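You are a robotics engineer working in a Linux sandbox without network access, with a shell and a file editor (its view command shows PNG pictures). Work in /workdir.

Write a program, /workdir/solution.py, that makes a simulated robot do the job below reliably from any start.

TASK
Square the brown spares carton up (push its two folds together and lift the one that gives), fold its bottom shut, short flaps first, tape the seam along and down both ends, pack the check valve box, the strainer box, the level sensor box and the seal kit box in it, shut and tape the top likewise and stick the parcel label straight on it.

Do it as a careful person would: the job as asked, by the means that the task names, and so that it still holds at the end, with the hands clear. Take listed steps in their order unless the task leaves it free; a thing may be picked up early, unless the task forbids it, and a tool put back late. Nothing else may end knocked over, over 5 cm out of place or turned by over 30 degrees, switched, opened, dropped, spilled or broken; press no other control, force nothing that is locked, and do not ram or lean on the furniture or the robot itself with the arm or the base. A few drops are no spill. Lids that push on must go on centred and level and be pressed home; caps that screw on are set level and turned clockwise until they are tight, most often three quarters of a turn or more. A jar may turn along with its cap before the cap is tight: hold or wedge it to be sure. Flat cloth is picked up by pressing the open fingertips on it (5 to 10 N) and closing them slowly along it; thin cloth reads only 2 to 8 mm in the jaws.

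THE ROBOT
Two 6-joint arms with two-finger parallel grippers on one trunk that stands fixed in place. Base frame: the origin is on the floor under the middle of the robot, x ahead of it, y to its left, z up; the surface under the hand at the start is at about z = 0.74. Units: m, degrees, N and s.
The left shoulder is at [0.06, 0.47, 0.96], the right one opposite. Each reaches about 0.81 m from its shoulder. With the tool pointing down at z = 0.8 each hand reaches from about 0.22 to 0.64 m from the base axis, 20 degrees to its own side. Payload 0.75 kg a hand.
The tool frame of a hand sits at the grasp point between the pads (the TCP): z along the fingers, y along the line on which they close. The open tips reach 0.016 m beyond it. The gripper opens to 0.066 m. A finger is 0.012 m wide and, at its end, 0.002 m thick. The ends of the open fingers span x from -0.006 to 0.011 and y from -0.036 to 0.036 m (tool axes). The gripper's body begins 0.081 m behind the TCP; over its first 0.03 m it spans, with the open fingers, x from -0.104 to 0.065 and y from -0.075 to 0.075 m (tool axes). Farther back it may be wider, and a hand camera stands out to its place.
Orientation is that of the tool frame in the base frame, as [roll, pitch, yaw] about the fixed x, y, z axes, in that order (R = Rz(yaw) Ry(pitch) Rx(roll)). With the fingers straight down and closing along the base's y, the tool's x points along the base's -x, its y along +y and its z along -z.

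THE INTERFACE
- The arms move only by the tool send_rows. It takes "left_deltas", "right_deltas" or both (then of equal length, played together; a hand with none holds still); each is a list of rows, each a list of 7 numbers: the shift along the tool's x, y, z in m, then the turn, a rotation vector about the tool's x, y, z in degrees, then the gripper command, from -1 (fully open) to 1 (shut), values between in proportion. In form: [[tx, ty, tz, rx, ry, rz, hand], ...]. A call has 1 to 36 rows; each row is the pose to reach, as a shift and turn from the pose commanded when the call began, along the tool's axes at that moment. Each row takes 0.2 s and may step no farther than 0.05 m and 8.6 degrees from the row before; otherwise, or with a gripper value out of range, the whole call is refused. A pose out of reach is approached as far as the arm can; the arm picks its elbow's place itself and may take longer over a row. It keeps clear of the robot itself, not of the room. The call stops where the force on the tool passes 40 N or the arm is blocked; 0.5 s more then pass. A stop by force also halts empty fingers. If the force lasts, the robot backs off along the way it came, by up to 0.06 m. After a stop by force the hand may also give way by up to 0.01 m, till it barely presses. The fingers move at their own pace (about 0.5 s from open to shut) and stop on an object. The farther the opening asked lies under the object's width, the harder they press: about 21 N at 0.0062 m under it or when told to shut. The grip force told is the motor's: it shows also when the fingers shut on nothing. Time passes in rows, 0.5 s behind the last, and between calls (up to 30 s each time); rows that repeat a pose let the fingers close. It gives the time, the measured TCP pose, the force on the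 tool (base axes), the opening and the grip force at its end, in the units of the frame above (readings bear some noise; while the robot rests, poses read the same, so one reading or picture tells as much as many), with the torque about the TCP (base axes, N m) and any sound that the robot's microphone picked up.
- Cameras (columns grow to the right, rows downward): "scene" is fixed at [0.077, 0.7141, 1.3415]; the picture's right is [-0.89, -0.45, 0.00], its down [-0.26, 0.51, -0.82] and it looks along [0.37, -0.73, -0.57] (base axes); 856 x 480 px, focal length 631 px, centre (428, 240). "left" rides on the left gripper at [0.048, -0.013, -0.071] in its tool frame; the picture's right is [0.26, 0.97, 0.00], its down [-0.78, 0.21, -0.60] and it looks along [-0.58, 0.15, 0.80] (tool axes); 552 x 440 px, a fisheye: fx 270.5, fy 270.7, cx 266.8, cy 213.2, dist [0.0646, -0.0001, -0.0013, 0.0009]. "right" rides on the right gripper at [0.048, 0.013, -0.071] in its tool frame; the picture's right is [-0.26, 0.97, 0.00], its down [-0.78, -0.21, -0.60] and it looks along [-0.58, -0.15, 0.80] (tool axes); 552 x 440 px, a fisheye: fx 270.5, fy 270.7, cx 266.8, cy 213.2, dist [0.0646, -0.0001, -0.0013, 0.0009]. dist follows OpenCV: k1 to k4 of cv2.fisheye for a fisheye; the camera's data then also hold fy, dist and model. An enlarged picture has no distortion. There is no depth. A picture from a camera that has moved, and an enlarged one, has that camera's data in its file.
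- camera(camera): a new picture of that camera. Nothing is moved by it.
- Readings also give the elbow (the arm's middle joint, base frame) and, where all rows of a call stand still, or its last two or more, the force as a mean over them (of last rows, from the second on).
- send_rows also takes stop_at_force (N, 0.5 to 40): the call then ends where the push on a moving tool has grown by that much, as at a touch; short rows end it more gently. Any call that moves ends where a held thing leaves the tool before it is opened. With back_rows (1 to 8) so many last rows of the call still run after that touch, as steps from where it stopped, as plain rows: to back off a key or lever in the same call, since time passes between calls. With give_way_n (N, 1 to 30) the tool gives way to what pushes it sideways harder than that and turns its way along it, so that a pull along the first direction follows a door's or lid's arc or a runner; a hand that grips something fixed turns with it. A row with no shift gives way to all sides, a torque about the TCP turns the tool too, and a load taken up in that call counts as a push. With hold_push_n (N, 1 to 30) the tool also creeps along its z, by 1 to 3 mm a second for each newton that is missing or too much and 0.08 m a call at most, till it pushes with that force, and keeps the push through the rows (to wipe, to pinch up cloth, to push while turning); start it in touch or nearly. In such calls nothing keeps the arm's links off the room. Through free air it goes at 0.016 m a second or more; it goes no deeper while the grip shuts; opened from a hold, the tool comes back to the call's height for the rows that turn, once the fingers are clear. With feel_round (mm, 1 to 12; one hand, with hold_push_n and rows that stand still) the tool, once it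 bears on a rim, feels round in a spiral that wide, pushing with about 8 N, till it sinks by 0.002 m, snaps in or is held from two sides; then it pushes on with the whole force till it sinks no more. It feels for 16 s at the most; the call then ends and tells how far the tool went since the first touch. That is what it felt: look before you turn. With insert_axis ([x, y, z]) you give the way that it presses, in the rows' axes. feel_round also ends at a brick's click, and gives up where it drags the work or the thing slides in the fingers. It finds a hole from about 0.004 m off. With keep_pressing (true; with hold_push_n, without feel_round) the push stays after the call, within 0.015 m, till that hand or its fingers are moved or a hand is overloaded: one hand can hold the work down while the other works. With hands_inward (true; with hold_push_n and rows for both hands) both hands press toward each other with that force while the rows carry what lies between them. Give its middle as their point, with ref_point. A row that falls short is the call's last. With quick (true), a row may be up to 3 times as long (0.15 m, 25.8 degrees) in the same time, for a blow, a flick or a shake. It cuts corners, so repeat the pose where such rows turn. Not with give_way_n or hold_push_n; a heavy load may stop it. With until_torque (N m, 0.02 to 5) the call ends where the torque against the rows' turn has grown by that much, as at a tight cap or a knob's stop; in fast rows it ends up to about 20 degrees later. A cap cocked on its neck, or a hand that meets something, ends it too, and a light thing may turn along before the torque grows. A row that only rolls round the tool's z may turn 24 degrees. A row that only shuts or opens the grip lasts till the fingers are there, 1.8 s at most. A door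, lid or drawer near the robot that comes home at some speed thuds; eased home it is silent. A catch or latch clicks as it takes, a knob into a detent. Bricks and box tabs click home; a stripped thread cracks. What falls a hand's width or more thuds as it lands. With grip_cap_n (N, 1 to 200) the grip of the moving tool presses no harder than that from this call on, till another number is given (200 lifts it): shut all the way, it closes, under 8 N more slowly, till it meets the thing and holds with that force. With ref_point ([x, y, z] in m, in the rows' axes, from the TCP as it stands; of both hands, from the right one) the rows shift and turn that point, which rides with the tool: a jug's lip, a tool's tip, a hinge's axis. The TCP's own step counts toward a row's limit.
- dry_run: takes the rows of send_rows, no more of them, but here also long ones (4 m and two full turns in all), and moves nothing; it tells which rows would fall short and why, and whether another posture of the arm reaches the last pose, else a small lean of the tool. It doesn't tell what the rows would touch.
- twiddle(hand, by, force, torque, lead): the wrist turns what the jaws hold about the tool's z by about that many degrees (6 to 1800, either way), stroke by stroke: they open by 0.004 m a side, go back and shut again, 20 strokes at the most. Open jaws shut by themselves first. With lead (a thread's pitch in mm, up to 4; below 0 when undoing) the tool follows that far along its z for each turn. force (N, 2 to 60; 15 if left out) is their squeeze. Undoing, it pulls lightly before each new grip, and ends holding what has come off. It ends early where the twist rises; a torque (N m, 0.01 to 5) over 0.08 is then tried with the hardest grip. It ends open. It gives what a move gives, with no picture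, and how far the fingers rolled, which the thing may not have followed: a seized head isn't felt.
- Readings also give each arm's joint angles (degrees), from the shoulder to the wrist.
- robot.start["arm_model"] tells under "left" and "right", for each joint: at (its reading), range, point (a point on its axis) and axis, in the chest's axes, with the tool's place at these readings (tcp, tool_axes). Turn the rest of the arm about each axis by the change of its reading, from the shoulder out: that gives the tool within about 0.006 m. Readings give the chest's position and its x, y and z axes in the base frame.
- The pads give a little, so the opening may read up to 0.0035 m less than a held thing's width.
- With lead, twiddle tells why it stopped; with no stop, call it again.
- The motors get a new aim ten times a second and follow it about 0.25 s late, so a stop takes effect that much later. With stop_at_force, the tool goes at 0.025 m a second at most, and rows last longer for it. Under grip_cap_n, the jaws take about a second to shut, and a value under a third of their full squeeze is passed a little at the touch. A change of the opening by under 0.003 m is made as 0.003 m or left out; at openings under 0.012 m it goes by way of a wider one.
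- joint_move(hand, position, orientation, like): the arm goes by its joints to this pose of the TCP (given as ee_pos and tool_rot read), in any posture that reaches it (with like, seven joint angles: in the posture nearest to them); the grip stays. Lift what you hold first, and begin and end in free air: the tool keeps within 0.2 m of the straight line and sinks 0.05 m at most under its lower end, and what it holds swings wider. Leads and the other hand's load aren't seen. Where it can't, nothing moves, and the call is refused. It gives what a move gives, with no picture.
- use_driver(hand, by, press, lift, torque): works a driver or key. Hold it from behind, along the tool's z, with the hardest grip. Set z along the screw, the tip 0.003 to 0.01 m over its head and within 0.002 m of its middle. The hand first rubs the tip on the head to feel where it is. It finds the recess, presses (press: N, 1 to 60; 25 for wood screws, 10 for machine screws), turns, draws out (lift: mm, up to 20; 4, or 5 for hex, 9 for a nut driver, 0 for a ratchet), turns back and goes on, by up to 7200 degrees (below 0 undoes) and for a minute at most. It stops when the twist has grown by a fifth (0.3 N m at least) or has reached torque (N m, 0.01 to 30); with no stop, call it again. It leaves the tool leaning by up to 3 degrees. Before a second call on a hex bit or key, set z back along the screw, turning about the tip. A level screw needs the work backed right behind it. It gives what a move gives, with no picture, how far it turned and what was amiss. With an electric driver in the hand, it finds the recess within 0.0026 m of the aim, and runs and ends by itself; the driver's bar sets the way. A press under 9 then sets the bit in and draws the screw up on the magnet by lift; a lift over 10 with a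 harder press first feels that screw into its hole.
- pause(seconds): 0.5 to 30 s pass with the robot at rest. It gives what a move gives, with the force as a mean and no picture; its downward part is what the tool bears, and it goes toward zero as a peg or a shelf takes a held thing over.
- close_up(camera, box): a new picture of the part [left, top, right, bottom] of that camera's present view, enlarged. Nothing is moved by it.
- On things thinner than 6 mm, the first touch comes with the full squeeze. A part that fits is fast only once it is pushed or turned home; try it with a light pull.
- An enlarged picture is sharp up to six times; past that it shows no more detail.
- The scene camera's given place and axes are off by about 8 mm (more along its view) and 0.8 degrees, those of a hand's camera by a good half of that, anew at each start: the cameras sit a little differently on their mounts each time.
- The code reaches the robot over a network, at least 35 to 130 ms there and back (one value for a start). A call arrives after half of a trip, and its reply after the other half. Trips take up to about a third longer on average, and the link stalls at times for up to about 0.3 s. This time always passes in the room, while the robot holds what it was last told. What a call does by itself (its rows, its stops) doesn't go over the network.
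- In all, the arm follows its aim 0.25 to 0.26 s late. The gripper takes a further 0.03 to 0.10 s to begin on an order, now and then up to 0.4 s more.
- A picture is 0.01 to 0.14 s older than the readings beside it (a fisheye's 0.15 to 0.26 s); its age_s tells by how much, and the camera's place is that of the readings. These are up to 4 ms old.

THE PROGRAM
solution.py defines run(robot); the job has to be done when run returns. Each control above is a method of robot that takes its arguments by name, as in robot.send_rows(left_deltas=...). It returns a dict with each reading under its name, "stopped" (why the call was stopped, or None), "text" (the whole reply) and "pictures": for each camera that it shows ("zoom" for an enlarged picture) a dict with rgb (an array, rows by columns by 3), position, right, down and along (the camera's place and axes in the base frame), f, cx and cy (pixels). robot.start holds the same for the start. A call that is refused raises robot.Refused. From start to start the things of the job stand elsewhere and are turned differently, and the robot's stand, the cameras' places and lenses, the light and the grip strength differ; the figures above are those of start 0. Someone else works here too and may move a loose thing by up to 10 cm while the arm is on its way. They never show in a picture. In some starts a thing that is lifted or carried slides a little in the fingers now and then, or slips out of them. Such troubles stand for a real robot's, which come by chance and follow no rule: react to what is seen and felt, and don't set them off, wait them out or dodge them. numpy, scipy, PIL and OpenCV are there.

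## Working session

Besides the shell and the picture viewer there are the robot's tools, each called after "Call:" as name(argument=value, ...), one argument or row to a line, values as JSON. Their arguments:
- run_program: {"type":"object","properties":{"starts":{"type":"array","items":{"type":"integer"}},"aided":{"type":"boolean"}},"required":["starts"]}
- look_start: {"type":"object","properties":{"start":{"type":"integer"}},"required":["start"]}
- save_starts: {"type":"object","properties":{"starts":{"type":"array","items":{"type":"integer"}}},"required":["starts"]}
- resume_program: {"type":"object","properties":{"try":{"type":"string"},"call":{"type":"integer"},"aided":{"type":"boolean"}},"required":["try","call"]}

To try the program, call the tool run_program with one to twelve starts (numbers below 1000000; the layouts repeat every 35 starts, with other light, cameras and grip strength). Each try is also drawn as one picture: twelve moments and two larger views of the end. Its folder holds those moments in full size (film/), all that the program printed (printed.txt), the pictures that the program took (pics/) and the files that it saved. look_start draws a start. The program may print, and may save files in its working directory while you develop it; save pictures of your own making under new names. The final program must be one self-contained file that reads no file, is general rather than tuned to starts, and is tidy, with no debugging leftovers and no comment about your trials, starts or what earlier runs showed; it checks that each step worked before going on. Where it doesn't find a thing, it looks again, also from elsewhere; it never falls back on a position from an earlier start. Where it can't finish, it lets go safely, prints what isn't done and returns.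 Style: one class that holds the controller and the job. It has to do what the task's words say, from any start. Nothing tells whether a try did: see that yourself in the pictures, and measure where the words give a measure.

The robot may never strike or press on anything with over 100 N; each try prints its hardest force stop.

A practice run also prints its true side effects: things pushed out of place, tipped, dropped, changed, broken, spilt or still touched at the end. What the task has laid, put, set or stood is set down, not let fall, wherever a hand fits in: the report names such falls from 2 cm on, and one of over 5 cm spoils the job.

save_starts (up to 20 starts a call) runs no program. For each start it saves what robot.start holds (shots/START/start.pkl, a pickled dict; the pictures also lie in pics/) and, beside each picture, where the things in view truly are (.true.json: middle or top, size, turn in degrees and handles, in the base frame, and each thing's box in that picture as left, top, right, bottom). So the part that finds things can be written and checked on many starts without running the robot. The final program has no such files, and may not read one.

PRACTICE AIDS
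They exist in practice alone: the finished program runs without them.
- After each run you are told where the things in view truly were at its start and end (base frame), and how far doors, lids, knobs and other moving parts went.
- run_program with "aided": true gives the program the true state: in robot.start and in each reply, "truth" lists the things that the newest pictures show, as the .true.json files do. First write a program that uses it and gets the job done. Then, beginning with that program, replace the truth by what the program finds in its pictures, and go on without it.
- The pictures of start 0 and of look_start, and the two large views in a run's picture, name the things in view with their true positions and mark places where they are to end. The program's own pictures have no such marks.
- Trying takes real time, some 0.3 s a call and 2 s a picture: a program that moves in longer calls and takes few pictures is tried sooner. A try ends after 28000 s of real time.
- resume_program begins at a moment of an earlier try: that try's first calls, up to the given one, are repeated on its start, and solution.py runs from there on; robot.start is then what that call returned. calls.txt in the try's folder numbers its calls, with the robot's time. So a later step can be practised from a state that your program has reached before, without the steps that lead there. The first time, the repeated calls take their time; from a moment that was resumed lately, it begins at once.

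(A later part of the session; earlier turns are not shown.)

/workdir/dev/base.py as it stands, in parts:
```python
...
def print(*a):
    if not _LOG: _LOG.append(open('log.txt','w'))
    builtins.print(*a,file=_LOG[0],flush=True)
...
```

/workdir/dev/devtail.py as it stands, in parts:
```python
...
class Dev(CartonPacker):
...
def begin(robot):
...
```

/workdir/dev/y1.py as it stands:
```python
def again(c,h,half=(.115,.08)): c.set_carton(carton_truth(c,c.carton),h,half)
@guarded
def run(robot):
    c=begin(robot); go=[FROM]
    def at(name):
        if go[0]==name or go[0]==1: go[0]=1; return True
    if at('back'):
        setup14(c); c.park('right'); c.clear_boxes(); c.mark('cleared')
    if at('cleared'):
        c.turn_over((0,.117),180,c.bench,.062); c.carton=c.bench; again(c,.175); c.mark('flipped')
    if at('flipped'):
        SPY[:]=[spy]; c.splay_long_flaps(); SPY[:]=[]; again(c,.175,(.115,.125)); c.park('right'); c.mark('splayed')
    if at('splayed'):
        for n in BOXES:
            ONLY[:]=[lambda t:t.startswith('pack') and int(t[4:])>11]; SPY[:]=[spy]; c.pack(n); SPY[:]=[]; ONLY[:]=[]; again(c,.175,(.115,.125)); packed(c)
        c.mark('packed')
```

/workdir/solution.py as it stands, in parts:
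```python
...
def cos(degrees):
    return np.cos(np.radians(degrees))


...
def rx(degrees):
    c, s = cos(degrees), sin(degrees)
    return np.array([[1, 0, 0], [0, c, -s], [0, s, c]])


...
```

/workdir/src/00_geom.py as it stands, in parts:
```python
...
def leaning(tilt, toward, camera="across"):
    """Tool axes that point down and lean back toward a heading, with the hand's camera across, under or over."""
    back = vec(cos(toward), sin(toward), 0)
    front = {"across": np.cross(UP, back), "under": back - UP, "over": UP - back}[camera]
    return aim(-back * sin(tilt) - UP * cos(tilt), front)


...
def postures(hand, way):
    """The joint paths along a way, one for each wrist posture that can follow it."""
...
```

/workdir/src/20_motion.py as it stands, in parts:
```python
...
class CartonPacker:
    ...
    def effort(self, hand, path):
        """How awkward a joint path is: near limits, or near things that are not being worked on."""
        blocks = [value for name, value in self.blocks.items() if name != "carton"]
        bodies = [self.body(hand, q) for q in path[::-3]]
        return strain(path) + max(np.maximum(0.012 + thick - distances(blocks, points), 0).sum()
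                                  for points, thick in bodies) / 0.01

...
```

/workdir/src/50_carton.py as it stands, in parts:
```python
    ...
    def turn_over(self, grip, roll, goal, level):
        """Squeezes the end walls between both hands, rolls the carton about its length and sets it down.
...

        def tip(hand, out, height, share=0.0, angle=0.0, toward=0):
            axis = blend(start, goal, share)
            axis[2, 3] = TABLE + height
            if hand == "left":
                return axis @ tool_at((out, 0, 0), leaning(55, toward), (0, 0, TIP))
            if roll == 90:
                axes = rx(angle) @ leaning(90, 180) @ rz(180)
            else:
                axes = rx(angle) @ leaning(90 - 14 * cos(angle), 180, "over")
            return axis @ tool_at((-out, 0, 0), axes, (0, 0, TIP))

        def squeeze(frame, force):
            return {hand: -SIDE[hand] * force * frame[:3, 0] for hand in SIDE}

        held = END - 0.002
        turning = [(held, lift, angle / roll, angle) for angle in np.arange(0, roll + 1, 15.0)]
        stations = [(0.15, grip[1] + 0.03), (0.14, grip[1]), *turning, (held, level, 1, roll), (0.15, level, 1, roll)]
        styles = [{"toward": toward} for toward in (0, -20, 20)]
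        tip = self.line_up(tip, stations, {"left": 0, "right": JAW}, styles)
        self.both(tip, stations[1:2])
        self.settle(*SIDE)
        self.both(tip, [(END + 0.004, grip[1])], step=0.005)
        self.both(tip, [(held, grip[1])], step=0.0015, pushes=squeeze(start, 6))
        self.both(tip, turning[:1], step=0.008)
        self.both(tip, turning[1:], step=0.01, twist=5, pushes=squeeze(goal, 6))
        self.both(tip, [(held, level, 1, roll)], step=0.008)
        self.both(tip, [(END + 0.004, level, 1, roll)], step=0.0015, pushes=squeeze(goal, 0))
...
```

```bash
cd /workdir && cat src/60_tape.py src/65_label.py dev/devtail.py dev/truthful.py mk lg2 mt; cat dev/mock.py
```

```text
    # ---- taping

    @staticmethod
    def gun_grip(gun):
        return gun @ pose((-0.045, -0.017, -0.004), aim(vec(cos(48), 0, -sin(48)), vec(1, 0, 0)))

    def take_gun(self):
        grip = self.gun_grip(self.gun)
        self.approach("right", [shifted(grip, UP * 0.12), grip, shifted(grip, UP * 0.22)], gap=0.05)
        self.settle("right")
        self.glide(right=grip, step=0.01)
        self.settle("right")
        self.jaws(right=0)
        self.blocks.pop("gun", None)
        self.hold_gun(pose((-0.047, -0.012, -0.008), aim(vec(cos(36), 0, -sin(36)), vec(1, 0, 0))))
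        self.glide(right=shifted(grip, UP * 0.22), step=0.015, rest=2)

    def hold_gun(self, held):
        """Notes how the gun sits in the right hand: held is the tool's pose in the gun's frame."""
        self.held = held
        self.load["right"] = (GUN_MASS, carry(inv(held), (0.02, 0, 0)))
        self.tip["right"] = carry(inv(held), ROLLER)
        self.cargo["right"] = carry(inv(held), GUN_OUTLINE)

    def put_gun_back(self):
        grip = self.gun_grip(self.gun)
        self.approach("right", [shifted(grip, UP * 0.15), grip])
        self.glide(right=shifted(grip, UP * 0.05))
        self.settle("right")
        self.glide(right=grip, step=0.005)
        self.load["right"], self.tip["right"], self.cargo["right"] = None, np.zeros(3), np.zeros((0, 3))
        self.jaws(right=0.05)
        self.back_off("right", UP * 0.12)
        self.set_gun(self.gun)

    def set_gun(self, gun):
        self.gun = gun
        self.blocks["gun"] = block(gun, GUN_OUTLINE.min(0), GUN_OUTLINE.max(0))

    def tape_seam(self, side):
        """Rolls one strip up the right end, along the seam and down the left end, and cuts it."""
        carton, shut, r = self.carton, SHUT[side], ROLLER_RADIUS
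        along = carton[:3, 0]

        def roller(x, z, lean):
            axes = aim(vec(0, 1, 0), vec(-sin(lean), 0, -cos(lean)))
            for slant in np.arange(0, 12, 0.5) * np.sign(lean):
                tool = carton @ tool_at((x, 0, shut + z), rz(slant) @ axes, ROLLER) @ self.held
                if stretch("right", tool) < 0.58:
                    break
            return tool

        def corner(z):
            return carton @ tool_at((0.06, -0.06, shut + z), leaning(52, -38, "under"), (0.006, 0, TIP))

        def roll(stations, push, step=0.005):
            self.glide(right=[roller(*station) for station in stations], step=step, twist=3, pushes={"right": push})

        wall, depth, first, last = END + r, 0.05, -55, 82
        course = [(-wall - 0.04, 0.06, -30), (-wall - 0.025, -depth, first), (-wall, 0.03, -30), (0, r, 0),
                  (wall, r, 40), (wall, 0, last), (wall, -depth, last), (wall, -depth, 35)]
        self.approach("right", [roller(*station) for station in course])
        self.settle("right")
        self.check_held_gun()
        self.glide(right=roller(*course[1]), step=0.012)
        self.settle("right")
        roll([(-wall, -depth, first)], along * 0, step=0.004)
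        self.press("right", along * 4)
        roll([(-wall, -0.02, -60), (-wall, 0, -55)], along * 4 + UP, step=0.004)
        roll([(-wall, 0.02, -45), (-END - 0.005, 0.026, -25)], along * 2)
        roll([(-END + 0.012, r + 0.003, -12)], -UP * 6 + along * 2)
        roll([(-0.015, r, -8)], -UP * 6 + along * 2, step=0.006)
        self.back_off("left", UP * 0.02)
        self.glide(left=[corner(0.025), corner(0.005)], gaps={"left": 0})
        self.glide(left=corner(0), step=0.002, pushes={"left": -UP * 12})
        roll([(0.05, r, 10), (END - 0.01, r, 32), (END + 0.006, r, 38)], -UP * 6 + along * 2, step=0.006)
        roll([(wall + 0.008, 0.004, 60), (wall + 0.012, -0.018, last)], -UP)
        roll([(wall, -0.02, last)], -along * 4 - UP, step=0.002)
        roll([(wall, -0.06, last)], -along * 4 - UP, step=0.004)
        roll([(wall, -0.066, 50), (wall - 0.004, -0.07, 34)], -along * 4)
        roll([(wall + 0.04, -0.05, 25)], along * 0, step=0.008)
        roll([(wall + 0.04, 0.04, 15), (0.05, 0.09, 0), (-0.08, 0.1, -10)], along * 0, step=0.02)
        self.back_off("left", UP * 0.05)

    # ---- the label

    def set_feeder(self, label, feeder):
        """Both frames have x along the label, toward its free end."""
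        self.label, self.feeder = label, feeder
        self.blocks["feeder"] = block(feeder, (-0.06, -0.06, -LABEL_HEIGHT), (0.06, 0.06, 0.002))

    def stick_label(self):
        """Peels the label off by its free end, lays it on the carton along the seam and rubs it down."""
        half, top = LABEL[1] / 2, SHUT["top"]

        def pinch(hand, frame, back=0.0, rise=0.0, tilt=70):
            return frame @ tool_at((half - 0.017 + back, 0, rise), leaning(tilt, 0), (0, 0, TIP))

        spot = self.carton @ pose((0.004, -0.024, top))
        way = [(self.label, 0.06, 0.05), (self.label, 0.035), (self.label,), (self.label, 0.02, 0.09)]
        pinch = self.line_up(pinch, way, {"left": 0.022})
        self.glide(left=pinch("left", *way[1]), step=0.012)
        self.settle("left")
        self.glide(left=pinch("left", self.label), step=0.005)
        self.settle("left")
        self.jaws(left=0)
        self.glide(left=[pinch("left", self.label, 0, 0.02), pinch("left", self.label, 0.02, 0.09)], step=0.005)
        self.cargo["left"] = np.array([(x, y, 0.11) for x in (-0.038, 0.038) for y in (-0.04, 0.04)])
        self.approach("left", [pinch("left", spot, 0, 0.1), pinch("left", spot)])
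        self.settle("left")
        self.glide(left=pinch("left", spot, 0, 0.05))
        self.glide(left=pinch("left", spot, 0, 0.025), step=0.005)
        self.glide(left=pinch("left", spot, 0, 0.006), step=0.005)
        self.cargo["left"] = np.zeros((0, 3))

        def finger(x, y, z):
            return spot @ tool_at((x, y, z), leaning(25, 180, "under"), (0.006, 0, TIP))

        self.approach("right", [finger(-0.03, 0, 0.08), finger(-0.03, 0, 0), finger(0.05, 0, 0)], gap=0.03)
        self.glide(right=finger(-0.03, 0, 0.012))
        self.glide(right=finger(-0.03, 0, 0), step=0.003, pushes={"right": -UP * 6})
        self.jaws(left=0.008)
        self.glide(left=[pinch("left", spot, 0.04, 0.01), pinch("left", spot, 0.08, 0.06)], step=0.005)
        self.glide(right=finger(0.05, 0, 0), step=0.005)
        self.back_off("right", UP * 0.06)


# ======== development only
import time,signal,pickle,builtins,base64,zlib,traceback
np.set_printoptions(precision=4, suppress=True, linewidth=200)
_T0=time.time(); _LOG=[]
def log(*a):
    if not _LOG: _LOG.append(open('log.txt','w'))
    builtins.print(*a,file=_LOG[0],flush=True)
def keep(name,obj): pickle.dump(obj,open(name+'.pkl','wb'))
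def thing(tr,n): return [t for t in tr if t['name']==n][0]
import sys
WATCH=[]; SPY=[]; SPLIT=[99]; ONLY=[]
def brief(truth):
    o=[];c=''
    for t in truth or []:
        n=t['name'].replace('brown spares carton','C')
        if 'now' in t: o.append(f"{''.join(w[0] for w in n.split()[1:])}={t['now']:.0f}")
        elif n=='C': c+=f"C={t['centre']} yaw {t['yaw']} tilt {t['tilt']} "
        elif any(w in n for w in WATCH): c+=f"{n.split()[-1]}={t['centre']} y{t['yaw']} t{t['tilt']} "
    return c+' '.join(sorted(o))
class Dev(CartonPacker):
    n=0; limit=2400
    def call(s,name,**kw):
        if time.time()-_T0>s.limit: raise SystemExit('watchdog')
        signal.alarm(400)
        r=super().call(name,**kw); s.n+=1
        if r.get('stopped'): log('STOP',s.n,r['stopped'][:90])
        for k in r:
            if 'sound' in k or 'hear' in k: log('SOUND',s.n,r[k])
        return r
    def glide(s,*a,**k):
        f=sys._getframe(1)
        while f.f_code.co_name in('both','roll','back_off'): f=f.f_back
        tag=f'{f.f_code.co_name[:6]}{f.f_lineno-f.f_code.co_firstlineno}'
        n=max([len(w) for w in a if isinstance(w,list)]+[1])
        for i in range(0,n,SPLIT[0]):
            super().glide(*([w[i:i+SPLIT[0]] for w in a] if n>SPLIT[0] else a),**k)
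            if SPY and not MOCK and (not ONLY or ONLY[0](tag)): SPY[0](s,tag)
    def show(s,tag='',*hands):
        for h in hands or SIDE:
            M=s.where(h); C=s.aimed(h)
            log(f"[{s.n}] {tag} {h[0]} p={M[:3,3].round(3)} e={np.round(1000*(M[:3,3]-C[:3,3])).astype(int)} a={turn_of(M@inv(C)).round(1)} F={np.round(s.reading[h+'_ft_force']).astype(int)} o={s.opening(h)} q={s.read_joints(h).round().astype(int)}")
    def snap(s,tag,X=None,half=.3,cam='scene'):
        if cam!='scene' or X is None: r=s.call('camera',camera=cam); p=r['pictures'][cam]
        else:
            v=s.scene0; u=project(v,X); hx=np.clip(half*v['f']/np.linalg.norm(X-v['pose'][:3,3]),72,420); hy=hx*.56
            x=np.clip(u[0],hx,856-hx); y=np.clip(u[1],hy,480-hy)
            r=s.call('close_up',camera='scene',box=[int(x-hx),int(y-hy),int(x+hx),int(y+hy)]); p=r['pictures']['zoom']
        cv2.imwrite(f's{s.n:04d}_{tag}.jpg',p['rgb'][...,::-1]); s.truth=r.get('truth'); log(f'    [{s.n}]',tag,brief(s.truth))
        v=s.view_of(cam,p); keep(f's{s.n:04d}',(v,s.truth)); return v
    def mark(s,name):
        keep('state_'+name,{**{k:v for k,v in s.__dict__.items() if k not in('robot','reading')},'reading':{k:v for k,v in s.reading.items() if k not in('pictures','truth','text')}}); log('== mark',name,'call',s.n,'t',s.reading['time_s'],'wall',int(time.time()-_T0))
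def begin(robot):
    signal.alarm(400)
    c=Dev.__new__(Dev)
    if STATE:
        c.__dict__.update(pickle.loads(zlib.decompress(base64.b64decode(STATE)))); c.robot=robot; c.reading={**c.reading,**robot.start}
        for k,v in dict(heard=[],cargo={h:np.zeros((0,3)) for h in SIDE},things={},blocks={"table": block(pose(), (0, -2, 0), (2, 2, TABLE)),"stand": block(pose(), (-1, -0.7, 0), (0.18, 0.7, 0.83))}).items(): c.__dict__.setdefault(k,v)
        if not hasattr(c,'gap'): c.gap={h:(1-c.grip[h])*.033 for h in SIDE}; c.push={h:np.zeros(3) for h in SIDE}; c.tip={h:np.zeros(3) for h in SIDE}
    else:
        c.__init__(robot); c.scene0=c.view_of('scene',robot.start['pictures']['scene']); c.truth0=robot.start.get('truth')
        c.which=int(np.argmin([np.linalg.norm(np.array(p)-c.scene0['told'][:3,3]) for p in CAMS]))
        if c.which in CAL:
            for h in SIDE:
                b=np.array(CAL[c.which][h]); c.offset[h]=b[:6]; c.flex[h]=b[12:18]; c.mount_error[h]=nudge(b[6:12])
    return c
def peek(c,tag,X,w=170):
    u=project(c.scene0,X); h=int(w*.6); x=int(np.clip(u[0],w,856-w)); y=int(np.clip(u[1],h,480-h))
    r=c.call('close_up',camera='scene',box=[x-w,y-h,x+w,y+h]); c.truth=r.get('truth'); log(f'    [{c.n}]',tag,brief(c.truth))
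    cv2.imwrite(f's{c.n:04d}_{tag}.jpg',r['pictures']['zoom']['rgb'][...,::-1])
PARK=vec(-15,-10,80,0,90,0)
def gun_truth(c,guess):
    t=thing(c.truth,'blue tape gun')
    if 'handles' not in t: return guess
    d=np.array(t['handles'][0])-t['centre']
    def res(x):
        R=guess[:3,:3]@turn(x); h=np.hypot(*R[:2,0])
        return [*(1000*(R@vec(-.0935,-.017,0)-d)),wrap(heading(R[:,0])-t['yaw'])*h*2,2*(np.degrees(np.arccos(R[2,2]))-t['tilt']),*(x*.02)]
    return pose(t['centre'],guess[:3,:3]@turn(least_squares(res,np.zeros(3)).x))

import os; MOCK=bool(os.environ.get('MOCKRUN'))
def stand_truth(c):
    t=thing(c.truth,'brown spares carton'); w=[x['now'] for x in c.truth if x['name'].endswith(('left wall','right wall'))]; th=w[0] if w else 90
    R=rz(t['yaw']+180); return pose(vec(*t['centre'][:2],TABLE)+R@vec(-.075*cos(th),-.075*sin(th),0),R)

def guarded(f):
    def run(robot):
        try: f(robot)
        except (Trouble,AssertionError):
            if MOCK: raise
            log('FAILED',''.join(traceback.format_exc().splitlines(True)[-1:]))
    return run
# truth in place of perception
def carton_truth(c,guess):
    """table frame under the carton's middle, x along the seam as near to the guess as can be"""
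    peek(c,'k',carry(guess,(0,0,.12)),230)
    if MOCK: return guess
    T={t['name'].replace('brown spares carton','').strip():t for t in c.truth}
    t=T['']; yaw=yaw_of(guess)+wrap(t['yaw']-yaw_of(guess),180); R=rz(yaw)
    if 'back wall' in T: m=(np.array(t['centre'])+T['back wall']['centre'])/2
    else: m=np.array(t['centre'])-R[:,1]*.0735*np.sign((np.array(t['centre'])-guess[:3,3])@R[:,1])
    K=on_table(m[0],m[1],yaw); log('carton',m.round(3),round(yaw,1),'off',(1000*(inv(guess)@K)[:2,3]).round(),round(yaw-yaw_of(guess),1)); return K
def spy(c,tag):
    peek(c,tag,carry(c.carton,(0,0,.15)),200); K=c.carton
    o=' '.join(f"{h[0]}e{(1000*(c.where(h)-c.aimed(h))[:3,3]@K[:3,:3]).round().astype(int)}" for h in SIDE)
    if c.load['right'] and any(t['name']=='blue tape gun' for t in c.truth):
        G=inv(K)@gun_truth(c,c.where('right')@inv(c.held))
        o+=f" roller {(1000*carry(G,ROLLER)).round().astype(int)} lean {np.degrees(np.arctan2(-G[0,0],-G[2,0])):.0f} side {np.degrees(np.arcsin(G[2,2])):.0f} yaw {np.degrees(np.arcsin(G[0,2])):.0f}"
    else:
        t=[t for t in c.truth if t['name']=='brown spares carton']
        if t: o+=f" C{t[0]['centre']} y{t[0]['yaw']} t{t[0]['tilt']}"
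    log(tag,o)
def _held(c):
    c.snap('hang',cam='right')
    if MOCK: return
    G=gun_truth(c,c.where('right')@inv(c.held)); new=inv(G)@c.where('right'); log('held',new[:3,3].round(3),turn_of(new@inv(c.held)).round(1)); c.hold_gun(new)
Dev.check_held_gun=_held
def obstacles(c):
    for t in c.truth0:
        if 'box' in t['name'] or 'feeder' in t['name']:
            h=np.array(t['size'])/2; F=pose(t['centre'],rz(t['yaw'])); c.blocks[t['name'].replace(' box','')]=block(F,-h,h); c.things[t['name'].replace(' box','')]=F
def end_views(c,side):
    for hand in SIDE:
        if c.load[hand]: continue
        s=SIDE[hand]; T=c.carton@pose((s*.19,0,SHUT[side]+.06),leaning(20,OWN_END[hand],'under'))
        c.approach(hand,[T],gap=JAW); c.snap('wall',cam=hand)

def box_truth(c,name):
    peek(c,'b',c.things[name][:3,3],200)
    for t in c.truth:
        if t['name']==name+' box': c.set_box(name,pose(t['centre'],rz(t['yaw']))); return
    log('not seen',name)
def packed(c):
    T=c.carton@pose((.03,0,.26),leaning(25,0,'under')); c.approach('left',[T],gap=JAW); c.snap('in',cam='left')
    for t in c.truth:
        if 'box' in t['name']: log('   ',t['name'],(1000*carry(inv(c.carton),t['centre'])).round(),wrap(t['yaw']-yaw_of(c.carton),180).round(),t['tilt'])
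Dev.find_box=box_truth
def label_truth(c):
    T={t['name']:t for t in c.truth0}; t=T['parcel label']; L=pose(t['centre'],rz(t['yaw']-90))
    F=pose((*T['label feeder']['centre'][:2],.815),L[:3,:3]) if 'label feeder' in T else L@pose((-.026,0,0))
    c.set_feeder(L,F); c.blocks.pop('label feeder',None)
def setup14(c):
    c.table_edge,c.table_end=.22,.45; label_truth(c); c.set_gun(on_table(.494,-.589,12,GUN_HEIGHT))
    c.blocks['leaflet']=block(on_table(.8,-.25,-3),(-.11,-.23,0),(.11,.23,.25))
    for t in c.truth0:
        if t['name'].endswith(' box'): c.set_box(t['name'][:-4],pose(t['centre'],rz(t['yaw'])))
    t=thing(c.truth0,'brown spares carton'); K=getattr(c,'carton',None); B=c.blocks.get('carton'); c.set_flat(on_table(*t['centre'][:2],t['yaw']+180)); c.plan_places()
    log('places',[(*F[:2,3].round(3),round(yaw_of(F))) for F in(c.flat_place,c.bench,c.tape_place)])
    if K is not None: c.carton=K; c.blocks['carton']=B
#!/usr/bin/env python3
# ./mk dev/exp.py [run state]  -> dev solution.py ;  ./mk final -> clean solution.py
import sys,glob,pickle,base64,zlib,os
os.chdir('/workdir')
src=''.join(open(f).read() for f in sorted(glob.glob('src/*.py')) if sys.argv[1]=='final' or '99_' not in f)
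if sys.argv[1]!='final':
    st=''
    if len(sys.argv)>2:
        raw=open(f'runs/{sys.argv[2]}/state_{sys.argv[3]}.pkl','rb').read(); st=base64.b64encode(zlib.compress(raw)).decode(); print('resume call',pickle.loads(raw)['n'])
    src+=open('dev/devtail.py').read()+open('dev/consts.py').read()+open('dev/truthful.py').read()+f'STATE={st!r}\nFROM={(sys.argv[3] if st else None)!r}\n'+open(sys.argv[1]).read()
compile(src,'solution.py','exec'); open('solution.py','w').write(src)
#!/bin/bash
grep -v "^    \[" runs/$1/log.txt | sed -E 's/grip \[.*\] \[/[/; s/ q=.*//; s/ +/ /g' | cut -c1-${2:-110}
#!/bin/bash
# mt RUN cols scale n1 n2 ...   montage of the numbered snapshots (all if none) -> tmp/m.png
D=runs/$1; c=$2; s=$3; shift 3; F=""
if [ $# -eq 0 ]; then F=$(ls $D/s*.jpg); else for n in "$@"; do F="$F $(ls $D/s$(printf %04d $n)_*.jpg)"; done; fi
python3 tools_montage.py $c $s tmp/m.png $F
# offline kinematic stand-in: python3 dev/mock.py START...   (runs solution.py in tmp/mock)
import sys,os,pickle,glob,json,runpy,signal,numpy as np,traceback
os.environ['MOCKRUN']='1'
from scipy.spatial.transform import Rotation
os.chdir('/workdir'); S=runpy.run_path('solution.py'); g=S['run'].__globals__; forward,inverse,pose,turn,inv=[g[k] for k in 'forward inverse pose turn inv'.split()]
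class Refused(Exception): pass
class Mock:
    Refused=Refused
    def __init__(s,k):
        st=pickle.load(open(f'/workdir/shots/{k}/start.pkl','rb')); s.pics={c:st[c] for c in('scene','left','right')} if 'scene' in st else st['pictures']
        tr={}
        for f in glob.glob(f'/workdir/shots/{k}/**/*.true.json',recursive=True):
            d=json.load(open(f)); d=d if isinstance(d,list) else d['things']
            for t in d: tr[t['name']]=t
        tr.setdefault('blue tape gun',dict(name='blue tape gun',centre={22:[.611,-.48,.769],14:[.493,-.593,.769]}.get(k,[.52,-.5,.769]),yaw={22:28}.get(k,12),tilt=0))
        s.truth=list(tr.values()); s.r={k:v for k,v in st.items() if k not in s.pics}; s.t=0; s.rows=0
        s.q={h:np.delete(np.array(st[h+'_joint angles'],float),2) for h in('left','right')}; s.cmd={h:forward(h,s.q[h]) for h in s.q}; s.o={h:.066 for h in s.q}
        if g.get('STATE'):
            import zlib,base64; d=pickle.loads(zlib.decompress(base64.b64decode(g['STATE']))); s.cmd=dict(d['command']); s.truth=d.get('truth') or s.truth
            s.q={h:np.delete(np.array(d['reading'][h+'_joint angles'],float),2) for h in s.q}
        s.start=s.rep(pictures=s.pics,truth=s.truth)
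    def rep(s,**kw):
        r=dict(s.r); r.update(stopped=None,time_s=s.t,text='')
        for h,q in s.q.items():
            T=forward(h,q); r[h+'_ee_pos']=T[:3,3].tolist(); r[h+'_tool_rot']=Rotation.from_matrix(T[:3,:3]).as_euler('xyz',degrees=True).tolist(); r[h+'_joint angles']=np.insert(q,2,0).tolist(); r[h+'_opening']=s.o[h]
        r.update(kw); return r
    def send_rows(s,left_deltas=None,right_deltas=None,**kw):
        for h,rows in(('left',left_deltas),('right',right_deltas)):
            if not rows: continue
            assert 1<=len(rows)<=36; base=prev=s.cmd[h]
            for r in rows:
                T=base@pose(r[:3],turn(r[3:6])); d=inv(prev)@T
                if np.linalg.norm(d[:3,3])>.05 or np.linalg.norm(g['turn_of'](d))>8.6: raise Refused(f'row too long {h}')
                q=inverse(h,T,s.q[h],0)
                if q is None: print('  mock: unreachable',h,T[:3,3].round(3))
                else: s.q[h]=q
                prev=T; s.o[h]=(1-r[6])*.033
            s.cmd[h]=prev; n=len(rows)
        s.t+=.2*n+.6; return s.rep()
    def joint_move(s,hand,position,orientation,like=None):
        T=pose(position,Rotation.from_euler('xyz',orientation,degrees=True).as_matrix()); s.q[hand]=inverse(hand,T,np.delete(np.array(like),2),0); s.cmd[hand]=T; s.t+=1; return s.rep()
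    def camera(s,camera): return s.rep(pictures={camera:s.pics[camera]},truth=s.truth)
    def close_up(s,camera,box): return s.rep(pictures={'zoom':s.pics[camera]},truth=s.truth)
    def pause(s,seconds): s.t+=seconds; return s.rep()
os.makedirs('tmp/mock',exist_ok=True); os.chdir('tmp/mock')
for k in map(int,sys.argv[1:]):
    m=Mock(k)
    try: S['run'](m); print(k,'ok t=%.0f'%m.t)
    except Exception: print(k,'FAILED',''.join(traceback.format_exc().splitlines(True)[-7:]))
```

View /workdir/runs/044_start14/film.png

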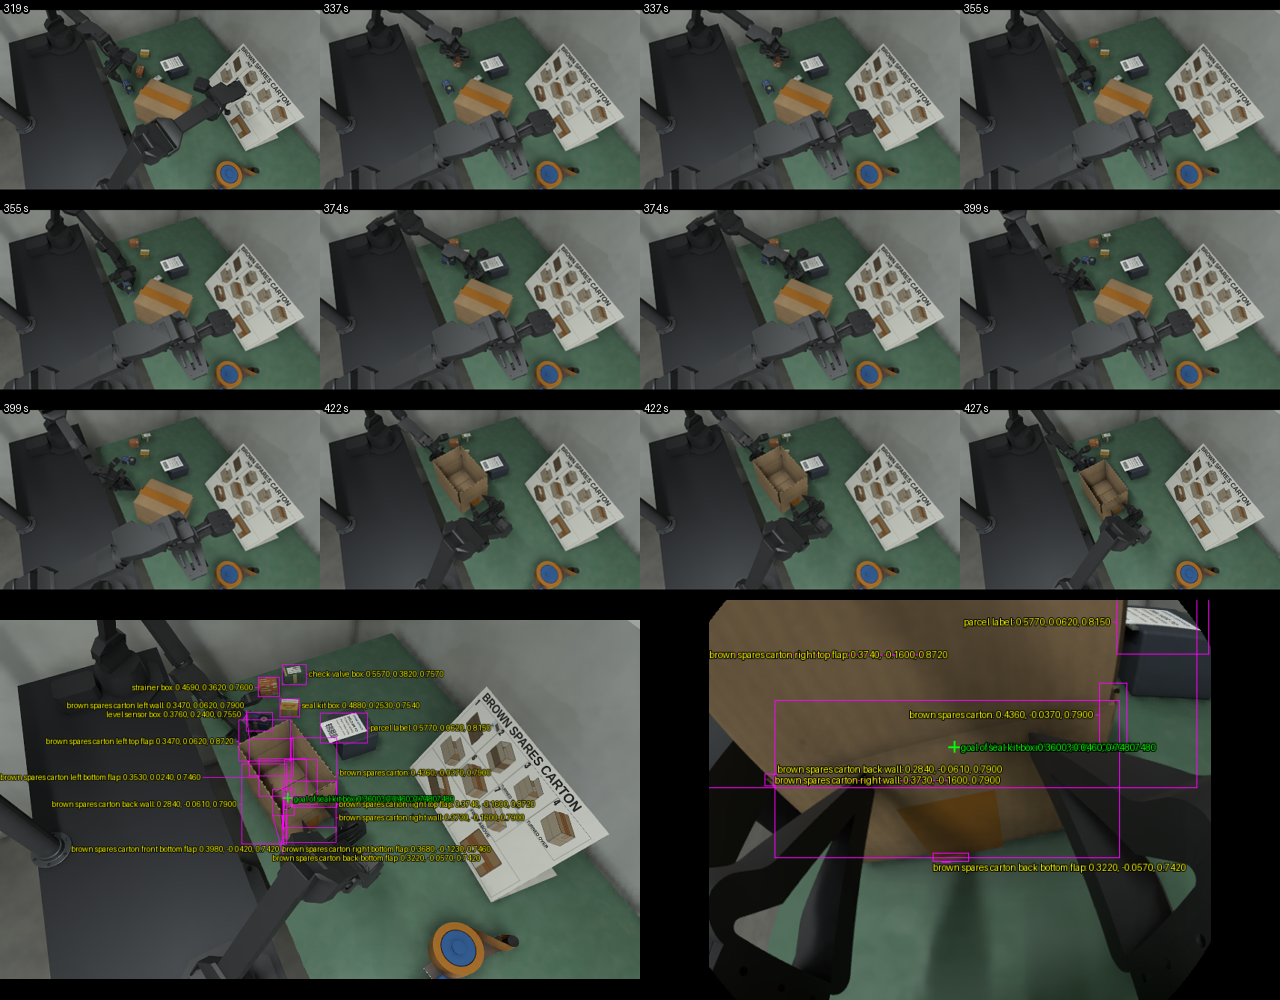

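```bash
cd /workdir && cat runs/044_start14/log.txt | cut -c1-200; tail -22 runs/044_start14/calls.txt | cut -c1-260; cat dev/y2.py; cat runs/043_start14/log.txt | cut -c1-200
```

```text
places [(np.float64(0.375), np.float64(-0.095), 93), (np.float64(0.36), np.float64(-0.05), 100), (np.float64(0.385), np.float64(-0.205), 131)]
    [143] b C=[0.345, -0.228, 0.864] yaw -52.0 tilt 90 bbf=90 btf=1 bw=92 fbf=90 ftf=-0 lbf=90 ltf=-0 lw=88 rbf=90
    [154] b C=[0.345, -0.228, 0.864] yaw -52.0 tilt 90 bbf=90 fbf=90 rbf=90 rw=88
    [165] b C=[0.345, -0.228, 0.864] yaw -52.0 tilt 90 btf=1 bw=92 fbf=90 lbf=90 ltf=-0 lw=88 rbf=90 rw=88
== mark cleared call 177 t 392.3 wall 50
STOP 186 stopped in row 14 (right hand): the force on the tool passed its limit at 43 N (the readin
STOP 187 stopped in row 4 (right hand): the force on the tool passed its limit at 40 N (the reading
FAILED <run_path>.Trouble: stopped in row 4 (right hand): the force on the tool passed its limit at 40 N (the readings are from after the stop); the commanded pose is now the measured one

166 371.4 s send_rows
167 372.8 s send_rows
168 373.8 s send_rows
169 375.5 s send_rows
170 377.1 s send_rows
171 379.7 s send_rows
172 384.1 s send_rows
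173 385.7 s send_rows
174 386.7 s send_rows
175 388.5 s send_rows
176 390.1 s send_rows
177 392.3 s send_rows
178 398.7 s send_rows
179 404.8 s send_rows
180 406.0 s send_rows
181 407.8 s send_rows
182 409.3 s send_rows
183 411.3 s send_rows
184 419.2 s send_rows
185 422.4 s send_rows
186 425.7 s send_rows
187 427.4 s send_rows
@guarded
def run(robot):
    c=begin(robot)
    tests=[((55,22,'across'),(90,180,'across'),.025,.095),((55,22,'across'),(55,180,'under'),JAW,.12),((55,22,'across'),(75,180,'over'),JAW,.13),
           ((55,22,'across'),(75,180,'under'),JAW,.12),((62,22,'under'),(90,180,'across'),.025,.095),((55,22,'across'),(55,180,'across'),0,.12)]
    for L,R,gap,z in tests:
        K=c.carton
        tip=lambda h,x,z: K@tool_at((SIDE[h]*x,0,z),leaning(*(L if h=='left' else R)),(0,0,TIP))
        try:
            for h in SIDE: c.approach(h,*[[tip(h,.15,z+.03)@r,tip(h,.1,z)@r] for r in (ROLLS if (L if h=='left' else R)[2]=='across' else ROLLS[:1])],gap=0 if h=='left' else gap)
        except Trouble as e: log(e); continue
        roll={h:inv(tip(h,.15,z+.03))@c.aimed(h) for h in SIDE}; T=lambda h,x,z: tip(h,x,z)@roll[h]
        c.both(T,[(.125,z)]); c.both(T,[(.104,z)],step=.004); c.both(T,[(.104,z+.03)],step=.008)
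        spy(c,f'{L}{R}'); log('   ',[(t['name'][20:],t['centre'][2]) for t in c.truth if t['name'].endswith('wall')])
        c.both(T,[(.104,z+.002)],step=.008); c.both(T,[(.15,z+.002)],step=.008); c.set_carton(carton_truth(c,K),.174)
    [145] turn_o28 C=[0.345, -0.228, 0.864] yaw -52.0 tilt 90 bbf=90 bw=92 fbf=90 lbf=90 ltf=-0 lw=88 rbf=90 rtf=-0 rw=88
turn_o28 le[0 0 0] re[ 2 -1  1] C[0.345, -0.228, 0.864] y-52.0 t90
    [149] turn_o30 C=[0.345, -0.228, 0.864] yaw -52.0 tilt 90 bbf=90 bw=92 fbf=90 lbf=90 ltf=-0 lw=88 rbf=90 rtf=-0 rw=88
turn_o30 le[ 1 -1  2] re[-4  1 -2] C[0.345, -0.228, 0.864] y-52.0 t90
    [151] turn_o31 C=[0.344, -0.236, 0.864] yaw -50.0 tilt 90 bbf=90 bw=93 fbf=90 lbf=90 ltf=-0 lw=88 rbf=90 rtf=-0 rw=87
turn_o31 le[ 1 -1  0] re[-7  2 -1] C[0.344, -0.236, 0.864] y-50.0 t90
    [153] turn_o32 C=[0.343, -0.234, 0.905] yaw -50.0 tilt 90 bbf=90 bw=93 fbf=90 lbf=90 ltf=-0 lw=87 rbf=90 rtf=-0 rw=87
turn_o32 le[ 2 -2 -9] re[-5  1 -1] C[0.343, -0.234, 0.905] y-50.0 t90
    [155] turn_o33 C=[0.366, -0.18, 0.976] yaw -58.0 tilt 150 bbf=90 bw=93 fbf=90 lbf=90 ltf=-0 lw=87 rbf=90 rtf=-0 rw=87
turn_o33 le[ 2  8 -9] re[-7  0  3] C[0.366, -0.18, 0.976] y-58.0 t150
    [157] turn_o33 C=[0.44, -0.121, 0.971] yaw -74.0 tilt 150 bbf=90 bw=93 fbf=90 lbf=90 ltf=-0 lw=87 rbf=90 rtf=-0 rw=87
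turn_o33 le[ 1  1 -6] re[-8 -1  1] C[0.44, -0.121, 0.971] y-74.0 t150
    [159] turn_o33 C=[0.471, -0.095, 0.897] yaw -84.0 tilt 90 bbf=90 bw=93 fbf=90 lbf=90 ltf=-0 lw=87 rbf=90 rtf=-0 rw=87
turn_o33 le[ 4  2 -5] re[-9 -4  2] C[0.471, -0.095, 0.897] y-84.0 t90
    [161] turn_o34 C=[0.472, -0.092, 0.832] yaw -83.0 tilt 102 bbf=90 bw=93 fbf=90 lbf=90 ltf=-0 lw=87 rbf=90 rtf=-0 rw=87
turn_o34 le[ 3 -2 -3] re[-11  -8  18] C[0.472, -0.092, 0.832] y-83.0 t102
    [163] turn_o35 C=[0.468, -0.092, 0.831] yaw -82.0 tilt 106 bbf=90 bw=93 fbf=90 lbf=90 ltf=-0 lw=87 rbf=90 rtf=-0 rw=87
turn_o35 le[-1 -1 -4] re[ -6 -10  19] C[0.468, -0.092, 0.831] y-82.0 t106
    [165] turn_o36 C=[0.468, -0.092, 0.831] yaw -82.0 tilt 106 bbf=90 bw=93 fbf=90 lbf=90 ltf=-0 lw=87 rbf=90 rtf=-0 rw=87
turn_o36 le[-2  0  1] re[ 11 -12  21] C[0.468, -0.092, 0.831] y-82.0 t106
    [166] k C=[0.468, -0.092, 0.831] yaw -82.0 tilt 106 bbf=90 bw=93 fbf=90 lbf=90 ltf=-0 lw=87 rbf=90 rtf=-0 rw=87
carton [ 0.396 -0.105  0.809] 98.0 off [ -2. -10.] -2.0
== mark flipped call 166 t 355.9 wall 29
    [170] splay_11 C=[0.436, -0.077, 0.809] yaw -94.0 tilt 90 bbf=90 btf=1 bw=93 ftf=3 ltf=0 lw=87 rbf=90 rtf=-0 rw=87
splay_11 le[0 0 2] re[ 0 -1  3] C[0.436, -0.077, 0.809] y-94.0 t90
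    [173] splay_13 C=[0.41, -0.085, 0.83] yaw -90.0 tilt 100 bbf=90 btf=-1 bw=93 fbf=90 ftf=3 ltf=2 rbf=90 rtf=-0 rw=87
splay_13 le[-7 -6 39] re[1 1 0] C[0.41, -0.085, 0.83] y-90.0 t100
    [179] splay_16 C=[0.408, -0.112, 0.805] yaw -103.0 tilt 90 bbf=90 btf=-1 bw=93 ftf=3 lbf=90 ltf=-0 lw=87 rtf=-0 rw=87
splay_16 le[ 10   2 -34] re[ 1  0 -8] C[0.408, -0.112, 0.805] y-103.0 t90
    [180] k C=[0.408, -0.112, 0.805] yaw -103.0 tilt 90 bbf=90 btf=-1 bw=93 ftf=3 lbf=90 ltf=-0 lw=87 rtf=-0 rw=87
carton [ 0.332 -0.098  0.805] 77.0 off [15. 61.] -21.0
== mark splayed call 180 t 389.5 wall 50
```

```bash
cd /workdir && python3 - <<'E'
import re
p='src/50_carton.py'; s=open(p).read()
s=s.replace('''        def tip(hand, out, height, share=0.0, angle=0.0, toward=0):''','''        def tip(hand, out, height, share=0.0, angle=0.0, toward=0, sense=1):''')
s=s.replace('''axes = rx(angle) @ leaning(90 - 14 * cos(angle), 180, "over")''','''axes = rx(sense * angle) @ leaning(90 - 14 * cos(angle), 180, "over")''')
s=s.replace('''styles = [{"toward": toward} for toward in (0, -20, 20)]
        tip =''','''styles = [{"toward": toward, "sense": sense} for toward in (0, -20, 20) for sense in (1, -1)]
        tip =''')
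open(p,'w').write(s)
E
cat > dev/t1.py <<'E'
@guarded
def run(robot):
    c=begin(robot)
    old=Dev.approach
    def ap(s,hand,*ways,gap=None):
        for i,way in enumerate(ways[:4]):
            print(hand,i,[(round(s.effort(hand,p),1),p[0].round(),p[-1].round()) for p in postures(hand,way)])
        return old(s,hand,*ways,gap=gap)
    Dev.approach=ap
    c.turn_over((0,.117),180,c.bench,.062)
E
./mk dev/t1.py 044_start14 cleared && timeout 100 python3 dev/mock.py 14
```

```text
resume call 177
left 0 [(np.float64(2.6), array([ 70.,  27., 102.,  79., -15.,  22.]), array([ 39.,  27., 129., -58., -39., 115.]))]
left 1 []
left 2 [(np.float64(2.6), array([ 70.,  27., 102.,  79., -15.,  22.]), array([ 39.,  27., 129., -58., -39., 115.]))]
left 3 []
right 0 []
right 1 [(np.float64(13.5), array([   0.,   61.,   51.,   60.,  117., -125.]), array([ 10.,  45., 113.,  85.,  77.,  23.]))]
right 2 [(np.float64(1.6), array([  0.,  61.,  51.,  60., 117.,  55.]), array([  10.,   45.,  113.,   85.,   77., -157.]))]
right 3 []
14 ok t=37
```

```bash
cd /workdir && ./mk dev/y1.py 044_start14 cleared && timeout 100 python3 dev/mock.py 14
```

```text
resume call 177
14 FAILED     held = self.take_box(name, *((28, 0.022) if x < 0 else (15, -0.014)))
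  File "solution.py", line 881, in take_box
    grip = grips[self.approach("left", *[[shifted(grip, UP * 0.09), grip] for grip in grips], gap=size[1] + 0.02)]
                 ~~~~~~~~~~~~~^^^^^^^^^^^^^^^^^^^^^^^^^^^^^^^^^^^^^^^^^^^^^^^^^^^^^^^^^^^^^^^^^^^^^^^^^^^^^^^^^^^
  File "solution.py", line 585, in approach
    raise Trouble(f"the {hand} hand cannot work at {ways[0][-1][:3, 3].round(3)}")
<run_path>.Trouble: the left hand cannot work at [0.358 0.253 0.765]
```

Call:
resume_program(
  try="044_start14",
  call=177,
  aided=true,
)

```text
start 14: the program ran to its end; ended at 542 s after 73 calls; force stops 0; side effects: none; picture: runs/045_start14/film.png
truly, at the start (base frame, m): brown spares carton middle [0.417, -0.181, 0.742], turned -88.0 degrees; check valve box middle [0.47, 0.027, 0.757], turned -165.0 degrees; brown spares carton inside top [0.375, -0.183, 0.818], turned -88.0 degrees; strainer box middle [0.405, 0.126, 0.76], turned 55.0 degrees; level sensor box middle [0.302, 0.059, 0.755], turned 96.0 degrees; seal kit box middle [0.488, 0.253, 0.754], turned 151.0 degrees; parcel label middle [0.577, 0.062, 0.815], turned -93.0 degrees; brown spares carton left bottom flap middle [0.333, -0.149, 0.748], turned to 0.0 degrees (shut 90.0, open 0.0); brown spares carton left wall middle [0.415, -0.146, 0.748], turned to 2.0 degrees (shut 90.0, open 0.0); brown spares carton front bottom flap middle [0.33, -0.185, 0.742], turned to 0.0 degrees (shut 90.0, open 0.0); brown spares carton left top flap middle [0.498, -0.143, 0.748], turned to 0.0 degrees (shut 90.0, open 0.0); brown spares carton front top flap middle [0.503, -0.178, 0.742], turned to 0.0 degrees (shut 90.0, open 0.0); brown spares carton back bottom flap middle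 [0.336, -0.334, 0.751], turned to 0.0 degrees (shut 90.0, open 0.0); brown spares carton back wall middle [0.422, -0.331, 0.751], turned to 178.0 degrees (shut 90.0, open 0.0); brown spares carton back top flap middle [0.508, -0.328, 0.751], turned to 0.0 degrees (shut 90.0, open 0.0); label feeder middle [0.603, 0.061, 0.777], turned -93.0 degrees
truly, at the end (base frame, m): brown spares carton middle [0.421, -0.026, 0.79], turned -76.0 degrees; check valve box middle [0.391, -0.097, 0.765], turned 104.0 degrees; brown spares carton inside top [0.346, -0.045, 0.748], turned -76.0 degrees; strainer box middle [0.374, -0.023, 0.766], turned -75.0 degrees; level sensor box middle [0.376, 0.24, 0.755], turned 143.0 degrees; seal kit box middle [0.488, 0.253, 0.754], turned 151.0 degrees; parcel label middle [0.577, 0.062, 0.815], turned -93.0 degrees; brown spares carton left top flap middle [0.319, 0.061, 0.872], turned to -0.3 degrees (shut 90.0, open 0.0); brown spares carton back top flap middle [0.249, -0.076, 0.867], turned to -40.8 degrees (shut 90.0, open 0.0); brown spares carton front top flap middle [0.447, -0.019, 0.865], turned to -45.3 degrees (shut 90.0, open 0.0); brown spares carton right top flap middle [0.375, -0.156, 0.872], turned to 0.0 degrees (shut 90.0, open 0.0); brown spares carton back wall middle [0.273, -0.07, 0.79], turned to 92.5 degrees (shut 90.0, open 0.0); brown spares carton left wall middle [0.319, 0.061, 0.79], turned to 87.5 degrees (shut 90.0, open 0.0); brown spares carton right wall middle [0.374, -0.156, 0.79], turned to 87.5 degrees (shut 90.0, open 0.0); brown spares carton left bottom flap middle [0.33, 0.024, 0.745], turned to 89.7 degrees (shut 90.0, open 0.0); brown spares carton back bottom flap middle [0.31, -0.06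, 0.742], turned to 90.0 degrees (shut 90.0, open 0.0)
truly, parts that move: brown spares carton left bottom flap turns from 90 (shut) to 0 (open) degrees: 0 at the start, 0 to 90 on the way, 89.7 at the end; brown spares carton left wall turns from 90 (shut) to 0 (open) degrees: 2 at the start, 2 to 87.5 on the way, 87.5 at the end; brown spares carton front bottom flap turns from 90 (shut) to 0 (open) degrees: 0 at the start, 0 to 90.2 on the way, 90 at the end; brown spares carton left top flap turns from 90 (shut) to 0 (open) degrees: 0 at the start, -0.3 to 0.1 on the way, -0.3 at the end; brown spares carton front top flap turns from 90 (shut) to 0 (open) degrees: 0 at the start, -78 to 0 on the way, -45.3 at the end; brown spares carton back bottom flap turns from 90 (shut) to 0 (open) degrees: 0 at the start, 0 to 90.3 on the way, 90 at the end; brown spares carton back wall turns from 90 (shut) to 0 (open) degrees: 178 at the start, 92.5 to 178 on the way, 92.5 at the end; brown spares carton back top flap turns from 90 (shut) to 0 (open) degrees: 0 at the start, -70.8 to 0.8 on the way, -40.8 at the end
```

```bash
cd /workdir && ./lg2 045_start14 150; ./mt 045_start14 4 0.4; ls runs/045_start14/*.jpg | wc -l
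```

```text
carton [ 0.356 -0.052 0.79 ] 98.0 off [-1. 4.] -2.0
== mark flipped call 190 t 428.9 wall 71
splay_11 le[-1 0 3] re[ 4 -2 3] C[0.432, -0.038, 0.79] y-82.0 t90
splay_13 le[ 0 -7 6] re[ 0 1 13] C[0.421, -0.026, 0.79] y-76.0 t90
splay_16 le[ 4 3 -15] re[ 1 2 -17] C[0.421, -0.026, 0.79] y-76.0 t90
carton [ 0.347 -0.048 0.79 ] 104.0 off [5. 8.] 6.0
== mark splayed call 207 t 471.7 wall 104
pack13 le[ 2 -1 1] re[-1 2 1] C[0.421, -0.026, 0.79] y-76.0 t90
pack16 le[ 2 -2 -1] re[-1 3 1] C[0.421, -0.026, 0.79] y-76.0 t90
carton [ 0.347 -0.048 0.79 ] 104.0 off [0. 0.] 0.0
 check valve box [-58. -31. 25.] 0.0 0
 strainer box [ 371. -208. 20.] 61.0 0
 level sensor box [272. -98. 15.] 39.0 0
 seal kit box [ 258. -210. 14.] 47.0 0
pack13 le[-1 0 -1] re[-1 4 2] C[0.421, -0.026, 0.79] y-76.0 t90
pack16 le[ 0 -1 -3] re[-1 4 2] C[0.421, -0.026, 0.79] y-76.0 t90
carton [ 0.347 -0.048 0.79 ] 104.0 off [0. 0.] 0.0
 check valve box [-58. -31. 25.] 0.0 0
 strainer box [ 18. -32. 26.] 1.0 4
 level sensor box [272. -98. 15.] 39.0 0
 seal kit box [ 258. -210. 14.] 47.0 0
FAILED <run_path>.Trouble: the left hand cannot work at [0.358 0.253 0.765]

16
```

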